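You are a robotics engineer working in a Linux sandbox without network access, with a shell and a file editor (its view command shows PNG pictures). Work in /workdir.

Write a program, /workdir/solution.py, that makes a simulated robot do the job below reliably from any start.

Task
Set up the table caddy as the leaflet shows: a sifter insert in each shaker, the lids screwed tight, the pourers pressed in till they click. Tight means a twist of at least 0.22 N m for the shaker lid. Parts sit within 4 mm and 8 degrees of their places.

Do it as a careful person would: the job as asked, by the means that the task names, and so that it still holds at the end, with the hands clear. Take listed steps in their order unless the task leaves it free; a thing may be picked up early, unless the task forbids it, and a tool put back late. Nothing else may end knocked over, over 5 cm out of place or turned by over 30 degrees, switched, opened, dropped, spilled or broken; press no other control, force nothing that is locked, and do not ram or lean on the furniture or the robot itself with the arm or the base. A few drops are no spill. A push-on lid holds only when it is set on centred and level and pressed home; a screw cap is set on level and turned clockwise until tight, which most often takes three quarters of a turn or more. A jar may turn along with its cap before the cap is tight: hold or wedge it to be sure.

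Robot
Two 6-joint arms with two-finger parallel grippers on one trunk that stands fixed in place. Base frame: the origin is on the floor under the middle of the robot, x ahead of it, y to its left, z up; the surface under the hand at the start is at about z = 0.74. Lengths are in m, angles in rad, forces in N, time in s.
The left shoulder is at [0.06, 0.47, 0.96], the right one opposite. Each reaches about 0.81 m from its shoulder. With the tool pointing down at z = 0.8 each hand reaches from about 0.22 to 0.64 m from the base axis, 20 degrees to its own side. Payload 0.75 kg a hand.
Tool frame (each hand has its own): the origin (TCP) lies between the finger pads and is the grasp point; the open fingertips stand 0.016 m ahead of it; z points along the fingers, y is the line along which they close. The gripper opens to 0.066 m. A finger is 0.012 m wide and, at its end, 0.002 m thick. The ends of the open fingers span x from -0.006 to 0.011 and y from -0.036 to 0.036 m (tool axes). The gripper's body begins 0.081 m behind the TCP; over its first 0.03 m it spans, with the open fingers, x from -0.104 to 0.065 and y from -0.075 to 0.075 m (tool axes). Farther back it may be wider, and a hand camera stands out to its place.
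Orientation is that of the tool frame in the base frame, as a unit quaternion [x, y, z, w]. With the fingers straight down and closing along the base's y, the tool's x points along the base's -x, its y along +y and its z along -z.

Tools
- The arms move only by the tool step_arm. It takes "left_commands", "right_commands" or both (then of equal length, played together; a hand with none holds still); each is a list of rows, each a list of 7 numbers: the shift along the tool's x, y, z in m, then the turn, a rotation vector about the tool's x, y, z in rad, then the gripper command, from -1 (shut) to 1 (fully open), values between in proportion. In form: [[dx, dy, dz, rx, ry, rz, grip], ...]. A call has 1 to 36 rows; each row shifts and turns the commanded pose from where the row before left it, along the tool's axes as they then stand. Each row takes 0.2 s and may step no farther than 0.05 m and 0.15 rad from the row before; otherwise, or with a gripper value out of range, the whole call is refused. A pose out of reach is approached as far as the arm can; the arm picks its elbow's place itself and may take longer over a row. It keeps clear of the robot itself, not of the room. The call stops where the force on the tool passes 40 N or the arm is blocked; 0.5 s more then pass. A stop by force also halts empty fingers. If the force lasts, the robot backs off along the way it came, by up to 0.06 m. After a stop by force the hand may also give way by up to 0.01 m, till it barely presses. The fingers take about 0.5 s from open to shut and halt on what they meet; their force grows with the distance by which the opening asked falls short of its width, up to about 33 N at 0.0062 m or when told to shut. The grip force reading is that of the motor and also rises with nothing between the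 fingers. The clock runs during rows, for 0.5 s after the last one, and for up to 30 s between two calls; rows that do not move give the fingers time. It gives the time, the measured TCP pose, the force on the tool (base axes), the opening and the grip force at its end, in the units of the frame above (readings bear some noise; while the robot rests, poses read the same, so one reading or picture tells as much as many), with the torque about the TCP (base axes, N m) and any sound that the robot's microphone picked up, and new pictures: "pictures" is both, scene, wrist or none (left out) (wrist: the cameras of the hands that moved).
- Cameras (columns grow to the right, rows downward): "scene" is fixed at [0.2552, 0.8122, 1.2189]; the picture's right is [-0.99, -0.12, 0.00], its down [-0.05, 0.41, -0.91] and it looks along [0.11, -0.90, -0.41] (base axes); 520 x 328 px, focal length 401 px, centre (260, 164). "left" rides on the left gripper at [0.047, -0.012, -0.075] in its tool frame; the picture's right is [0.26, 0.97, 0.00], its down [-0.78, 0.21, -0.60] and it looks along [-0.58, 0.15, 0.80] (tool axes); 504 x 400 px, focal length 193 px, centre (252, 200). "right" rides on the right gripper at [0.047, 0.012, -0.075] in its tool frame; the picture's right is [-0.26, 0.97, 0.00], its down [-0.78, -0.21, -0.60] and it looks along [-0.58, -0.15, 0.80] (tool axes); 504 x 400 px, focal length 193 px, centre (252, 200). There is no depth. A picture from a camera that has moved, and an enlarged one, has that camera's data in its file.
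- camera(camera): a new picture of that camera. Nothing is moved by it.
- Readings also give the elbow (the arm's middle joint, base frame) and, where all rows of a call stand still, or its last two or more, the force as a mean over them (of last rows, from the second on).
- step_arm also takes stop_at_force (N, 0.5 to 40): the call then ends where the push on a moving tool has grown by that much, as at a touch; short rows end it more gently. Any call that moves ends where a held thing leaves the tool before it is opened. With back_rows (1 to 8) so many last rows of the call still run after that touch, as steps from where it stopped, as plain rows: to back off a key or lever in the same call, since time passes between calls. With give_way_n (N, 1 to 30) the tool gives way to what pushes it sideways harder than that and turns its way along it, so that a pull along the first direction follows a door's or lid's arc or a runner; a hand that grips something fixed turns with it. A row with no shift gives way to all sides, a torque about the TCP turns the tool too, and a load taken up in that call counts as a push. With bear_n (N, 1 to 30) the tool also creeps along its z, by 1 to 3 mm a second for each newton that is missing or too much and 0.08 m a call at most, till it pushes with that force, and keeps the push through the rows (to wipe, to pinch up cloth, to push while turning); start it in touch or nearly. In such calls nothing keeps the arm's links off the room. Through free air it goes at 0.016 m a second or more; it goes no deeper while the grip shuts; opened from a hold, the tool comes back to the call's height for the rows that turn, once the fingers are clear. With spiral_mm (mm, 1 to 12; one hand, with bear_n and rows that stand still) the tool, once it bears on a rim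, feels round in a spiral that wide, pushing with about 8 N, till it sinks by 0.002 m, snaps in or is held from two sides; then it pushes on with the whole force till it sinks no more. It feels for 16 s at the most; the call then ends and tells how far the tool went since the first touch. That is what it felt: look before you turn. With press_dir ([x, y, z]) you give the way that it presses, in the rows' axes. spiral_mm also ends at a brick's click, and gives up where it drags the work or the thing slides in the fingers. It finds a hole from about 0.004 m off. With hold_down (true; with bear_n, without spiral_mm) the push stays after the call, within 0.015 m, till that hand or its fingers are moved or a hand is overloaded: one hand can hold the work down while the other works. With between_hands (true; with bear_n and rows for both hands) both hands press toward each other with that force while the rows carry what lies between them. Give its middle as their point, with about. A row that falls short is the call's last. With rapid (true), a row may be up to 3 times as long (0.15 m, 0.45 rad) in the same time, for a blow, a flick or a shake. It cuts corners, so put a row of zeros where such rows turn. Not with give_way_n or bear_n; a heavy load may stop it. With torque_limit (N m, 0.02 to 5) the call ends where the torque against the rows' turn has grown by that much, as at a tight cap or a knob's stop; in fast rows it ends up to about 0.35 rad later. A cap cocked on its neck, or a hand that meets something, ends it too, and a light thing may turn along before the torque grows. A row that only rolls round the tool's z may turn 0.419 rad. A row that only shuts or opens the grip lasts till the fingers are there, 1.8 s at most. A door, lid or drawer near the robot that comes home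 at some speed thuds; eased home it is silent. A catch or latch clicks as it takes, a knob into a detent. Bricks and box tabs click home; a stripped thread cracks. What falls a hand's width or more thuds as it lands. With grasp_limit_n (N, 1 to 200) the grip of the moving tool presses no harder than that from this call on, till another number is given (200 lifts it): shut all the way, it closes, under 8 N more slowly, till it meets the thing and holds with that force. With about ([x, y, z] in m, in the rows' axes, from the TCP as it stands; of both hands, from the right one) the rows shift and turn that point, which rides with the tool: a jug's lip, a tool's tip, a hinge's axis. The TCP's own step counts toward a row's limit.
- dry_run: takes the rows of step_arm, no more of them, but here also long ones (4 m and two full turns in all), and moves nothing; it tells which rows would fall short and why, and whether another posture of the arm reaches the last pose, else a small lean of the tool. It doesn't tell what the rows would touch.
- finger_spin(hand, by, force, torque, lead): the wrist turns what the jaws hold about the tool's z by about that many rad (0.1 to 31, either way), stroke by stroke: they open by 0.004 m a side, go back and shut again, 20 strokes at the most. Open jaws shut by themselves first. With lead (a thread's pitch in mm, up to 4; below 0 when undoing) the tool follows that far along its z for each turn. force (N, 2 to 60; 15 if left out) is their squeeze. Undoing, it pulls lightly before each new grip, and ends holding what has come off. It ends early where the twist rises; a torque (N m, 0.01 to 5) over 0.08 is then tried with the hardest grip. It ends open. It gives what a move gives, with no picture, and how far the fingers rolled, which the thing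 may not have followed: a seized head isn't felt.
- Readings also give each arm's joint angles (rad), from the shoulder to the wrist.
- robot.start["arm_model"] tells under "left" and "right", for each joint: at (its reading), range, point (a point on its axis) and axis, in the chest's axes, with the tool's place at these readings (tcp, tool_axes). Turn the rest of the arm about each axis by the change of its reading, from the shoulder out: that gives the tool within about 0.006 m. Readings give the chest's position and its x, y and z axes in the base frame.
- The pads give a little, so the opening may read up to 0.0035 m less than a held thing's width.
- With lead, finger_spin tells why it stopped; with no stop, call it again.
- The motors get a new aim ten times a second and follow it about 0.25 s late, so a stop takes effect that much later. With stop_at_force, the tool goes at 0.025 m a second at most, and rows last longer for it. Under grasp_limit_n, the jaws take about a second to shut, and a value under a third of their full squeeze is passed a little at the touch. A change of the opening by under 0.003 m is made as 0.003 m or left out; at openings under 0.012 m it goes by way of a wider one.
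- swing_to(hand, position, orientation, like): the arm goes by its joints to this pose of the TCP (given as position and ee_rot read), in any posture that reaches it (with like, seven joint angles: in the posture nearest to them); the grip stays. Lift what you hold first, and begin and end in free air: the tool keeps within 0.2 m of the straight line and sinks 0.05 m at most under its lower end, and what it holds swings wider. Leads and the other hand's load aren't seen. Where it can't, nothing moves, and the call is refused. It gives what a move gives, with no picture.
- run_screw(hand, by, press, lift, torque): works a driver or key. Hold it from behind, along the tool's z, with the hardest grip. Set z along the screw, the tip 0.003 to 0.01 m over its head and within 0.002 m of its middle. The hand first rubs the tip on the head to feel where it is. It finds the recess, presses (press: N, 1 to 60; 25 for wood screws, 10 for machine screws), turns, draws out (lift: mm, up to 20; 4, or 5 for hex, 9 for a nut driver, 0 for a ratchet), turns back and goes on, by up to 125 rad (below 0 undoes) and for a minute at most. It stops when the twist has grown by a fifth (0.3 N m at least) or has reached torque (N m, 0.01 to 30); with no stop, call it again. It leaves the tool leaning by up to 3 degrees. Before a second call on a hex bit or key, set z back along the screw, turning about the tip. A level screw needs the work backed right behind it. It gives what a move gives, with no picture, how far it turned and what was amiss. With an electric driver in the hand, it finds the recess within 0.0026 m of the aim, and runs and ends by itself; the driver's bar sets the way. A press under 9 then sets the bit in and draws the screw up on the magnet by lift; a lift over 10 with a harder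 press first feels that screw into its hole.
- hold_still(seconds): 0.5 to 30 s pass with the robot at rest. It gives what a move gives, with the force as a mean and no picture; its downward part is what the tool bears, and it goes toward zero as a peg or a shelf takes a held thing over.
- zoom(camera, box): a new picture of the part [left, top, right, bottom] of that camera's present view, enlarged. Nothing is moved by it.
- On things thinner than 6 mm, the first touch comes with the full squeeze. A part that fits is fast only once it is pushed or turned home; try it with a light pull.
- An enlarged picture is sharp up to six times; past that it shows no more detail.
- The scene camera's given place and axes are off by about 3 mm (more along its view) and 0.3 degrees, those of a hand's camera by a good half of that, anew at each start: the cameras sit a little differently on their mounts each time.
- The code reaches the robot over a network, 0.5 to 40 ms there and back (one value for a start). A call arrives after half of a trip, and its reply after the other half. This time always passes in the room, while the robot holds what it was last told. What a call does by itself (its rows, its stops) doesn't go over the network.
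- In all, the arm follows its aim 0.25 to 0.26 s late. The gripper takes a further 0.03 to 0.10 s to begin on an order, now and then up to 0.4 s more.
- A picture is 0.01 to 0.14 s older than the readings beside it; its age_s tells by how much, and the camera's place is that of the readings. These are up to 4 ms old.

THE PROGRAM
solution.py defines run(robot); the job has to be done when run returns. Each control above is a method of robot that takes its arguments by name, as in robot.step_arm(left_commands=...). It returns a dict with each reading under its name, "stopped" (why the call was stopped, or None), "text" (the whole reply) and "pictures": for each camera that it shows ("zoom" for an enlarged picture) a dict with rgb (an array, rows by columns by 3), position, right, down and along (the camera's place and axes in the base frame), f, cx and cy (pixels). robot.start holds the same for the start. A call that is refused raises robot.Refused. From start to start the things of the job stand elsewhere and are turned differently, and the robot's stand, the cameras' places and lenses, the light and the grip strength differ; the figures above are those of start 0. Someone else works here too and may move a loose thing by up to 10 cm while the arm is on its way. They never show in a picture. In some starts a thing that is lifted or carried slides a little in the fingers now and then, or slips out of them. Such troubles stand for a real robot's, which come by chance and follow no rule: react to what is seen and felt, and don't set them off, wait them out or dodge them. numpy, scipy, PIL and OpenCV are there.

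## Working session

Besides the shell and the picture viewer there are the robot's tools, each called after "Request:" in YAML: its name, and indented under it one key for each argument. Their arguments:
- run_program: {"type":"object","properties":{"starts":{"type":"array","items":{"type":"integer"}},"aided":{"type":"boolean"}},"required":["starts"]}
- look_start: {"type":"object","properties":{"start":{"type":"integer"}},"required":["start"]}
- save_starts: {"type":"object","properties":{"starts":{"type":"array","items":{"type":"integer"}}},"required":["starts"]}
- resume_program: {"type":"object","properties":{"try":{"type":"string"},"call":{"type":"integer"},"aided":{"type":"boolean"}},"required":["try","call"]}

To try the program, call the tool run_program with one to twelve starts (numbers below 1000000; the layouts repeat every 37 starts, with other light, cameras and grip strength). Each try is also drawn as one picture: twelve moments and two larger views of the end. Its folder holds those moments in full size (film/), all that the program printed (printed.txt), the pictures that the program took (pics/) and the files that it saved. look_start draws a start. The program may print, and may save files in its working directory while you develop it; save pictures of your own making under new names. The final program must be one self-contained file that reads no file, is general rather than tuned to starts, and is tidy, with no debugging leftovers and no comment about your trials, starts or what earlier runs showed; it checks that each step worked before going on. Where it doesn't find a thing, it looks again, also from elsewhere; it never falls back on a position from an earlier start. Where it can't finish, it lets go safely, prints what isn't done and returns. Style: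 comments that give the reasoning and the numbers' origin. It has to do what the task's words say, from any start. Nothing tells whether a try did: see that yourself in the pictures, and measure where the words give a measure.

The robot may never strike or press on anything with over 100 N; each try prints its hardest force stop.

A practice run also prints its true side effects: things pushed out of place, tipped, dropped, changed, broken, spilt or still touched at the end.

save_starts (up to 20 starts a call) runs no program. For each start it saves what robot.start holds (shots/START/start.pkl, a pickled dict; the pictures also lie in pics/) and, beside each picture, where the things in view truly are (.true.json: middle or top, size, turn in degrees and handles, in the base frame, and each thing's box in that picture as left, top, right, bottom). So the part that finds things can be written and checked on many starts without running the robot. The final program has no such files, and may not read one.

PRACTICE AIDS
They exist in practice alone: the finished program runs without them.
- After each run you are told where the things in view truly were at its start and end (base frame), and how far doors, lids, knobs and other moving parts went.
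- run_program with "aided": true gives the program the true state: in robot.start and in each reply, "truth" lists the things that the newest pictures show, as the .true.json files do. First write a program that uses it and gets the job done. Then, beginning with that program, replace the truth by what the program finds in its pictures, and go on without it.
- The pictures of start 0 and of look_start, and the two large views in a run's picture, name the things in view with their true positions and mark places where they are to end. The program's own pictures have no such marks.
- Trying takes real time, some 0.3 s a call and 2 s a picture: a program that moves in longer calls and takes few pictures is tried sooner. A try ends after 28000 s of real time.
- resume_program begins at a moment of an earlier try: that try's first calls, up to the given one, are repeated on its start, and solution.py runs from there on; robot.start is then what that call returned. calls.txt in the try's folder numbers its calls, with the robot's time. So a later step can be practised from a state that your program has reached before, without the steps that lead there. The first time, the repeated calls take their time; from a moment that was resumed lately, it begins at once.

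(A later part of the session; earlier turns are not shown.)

View /workdir/m2.png

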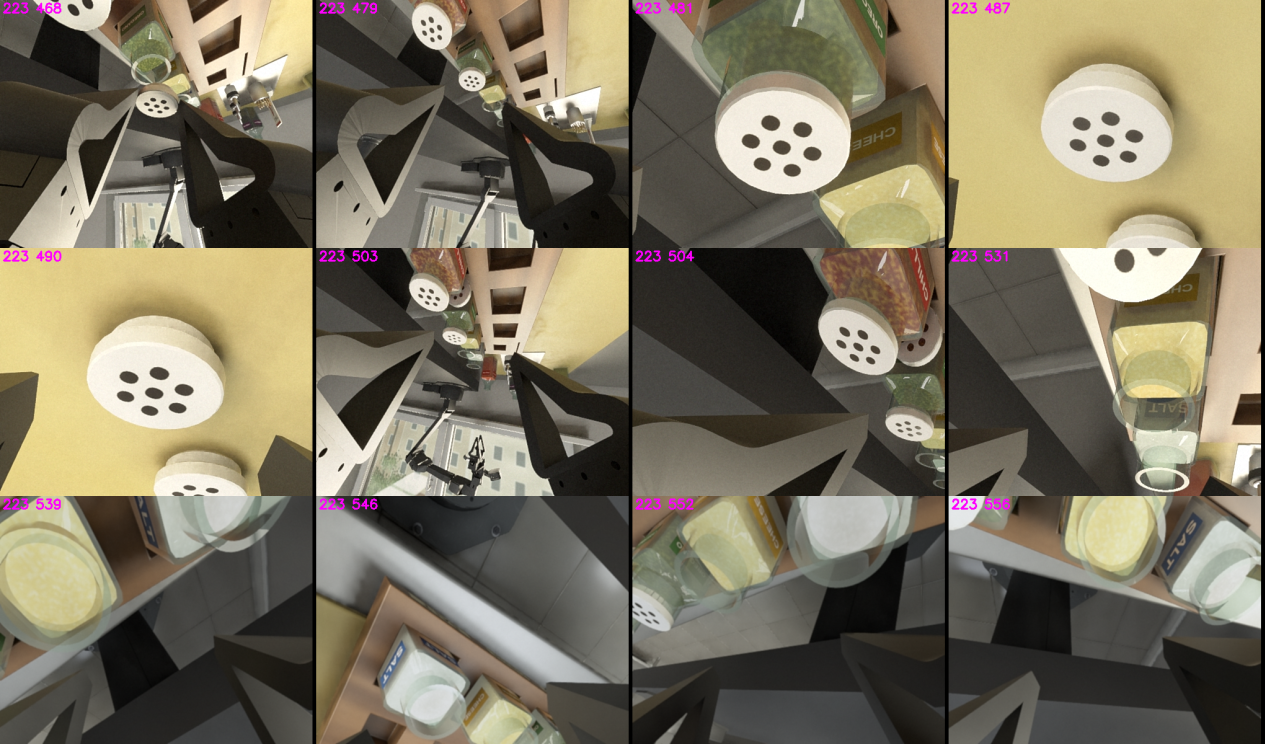

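View /workdir/m.png

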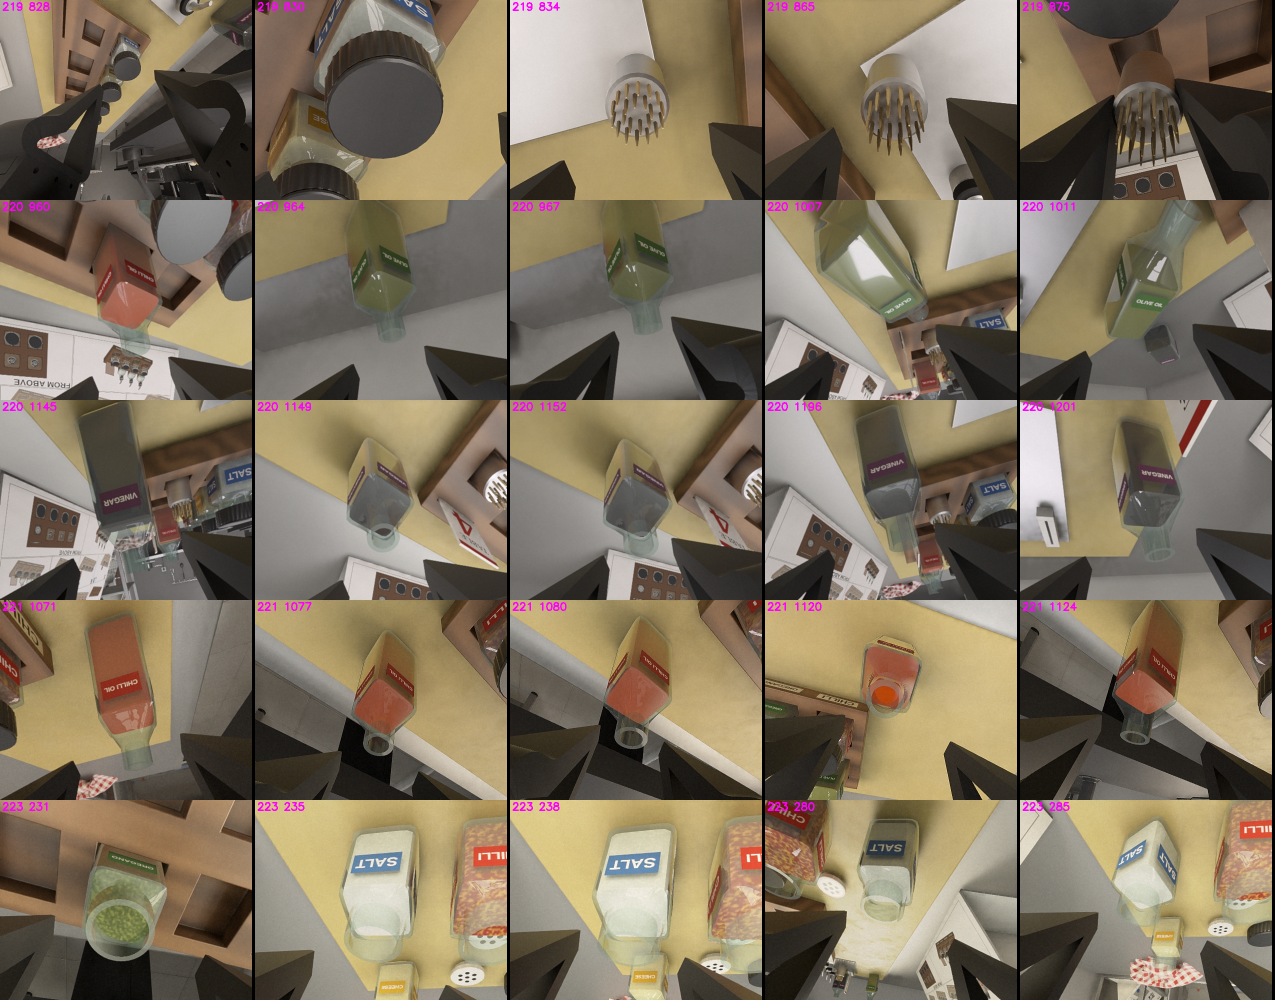

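```bash
cd /workdir && md5sum solution.py dev/final_059.py runs/059_start217/solution.py runs/059_start227/solution.py && cat runs/059_start2*/printed.txt | sort | uniq -c
```

```text
a8fea6152dc0a180167dc8b8a544fb7d  solution.py
a8fea6152dc0a180167dc8b8a544fb7d  dev/final_059.py
a8fea6152dc0a180167dc8b8a544fb7d  runs/059_start217/solution.py
a8fea6152dc0a180167dc8b8a544fb7d  runs/059_start227/solution.py
      1 Not done: insert of the salt, lid of the salt.
      9 The caddy is set up.
```

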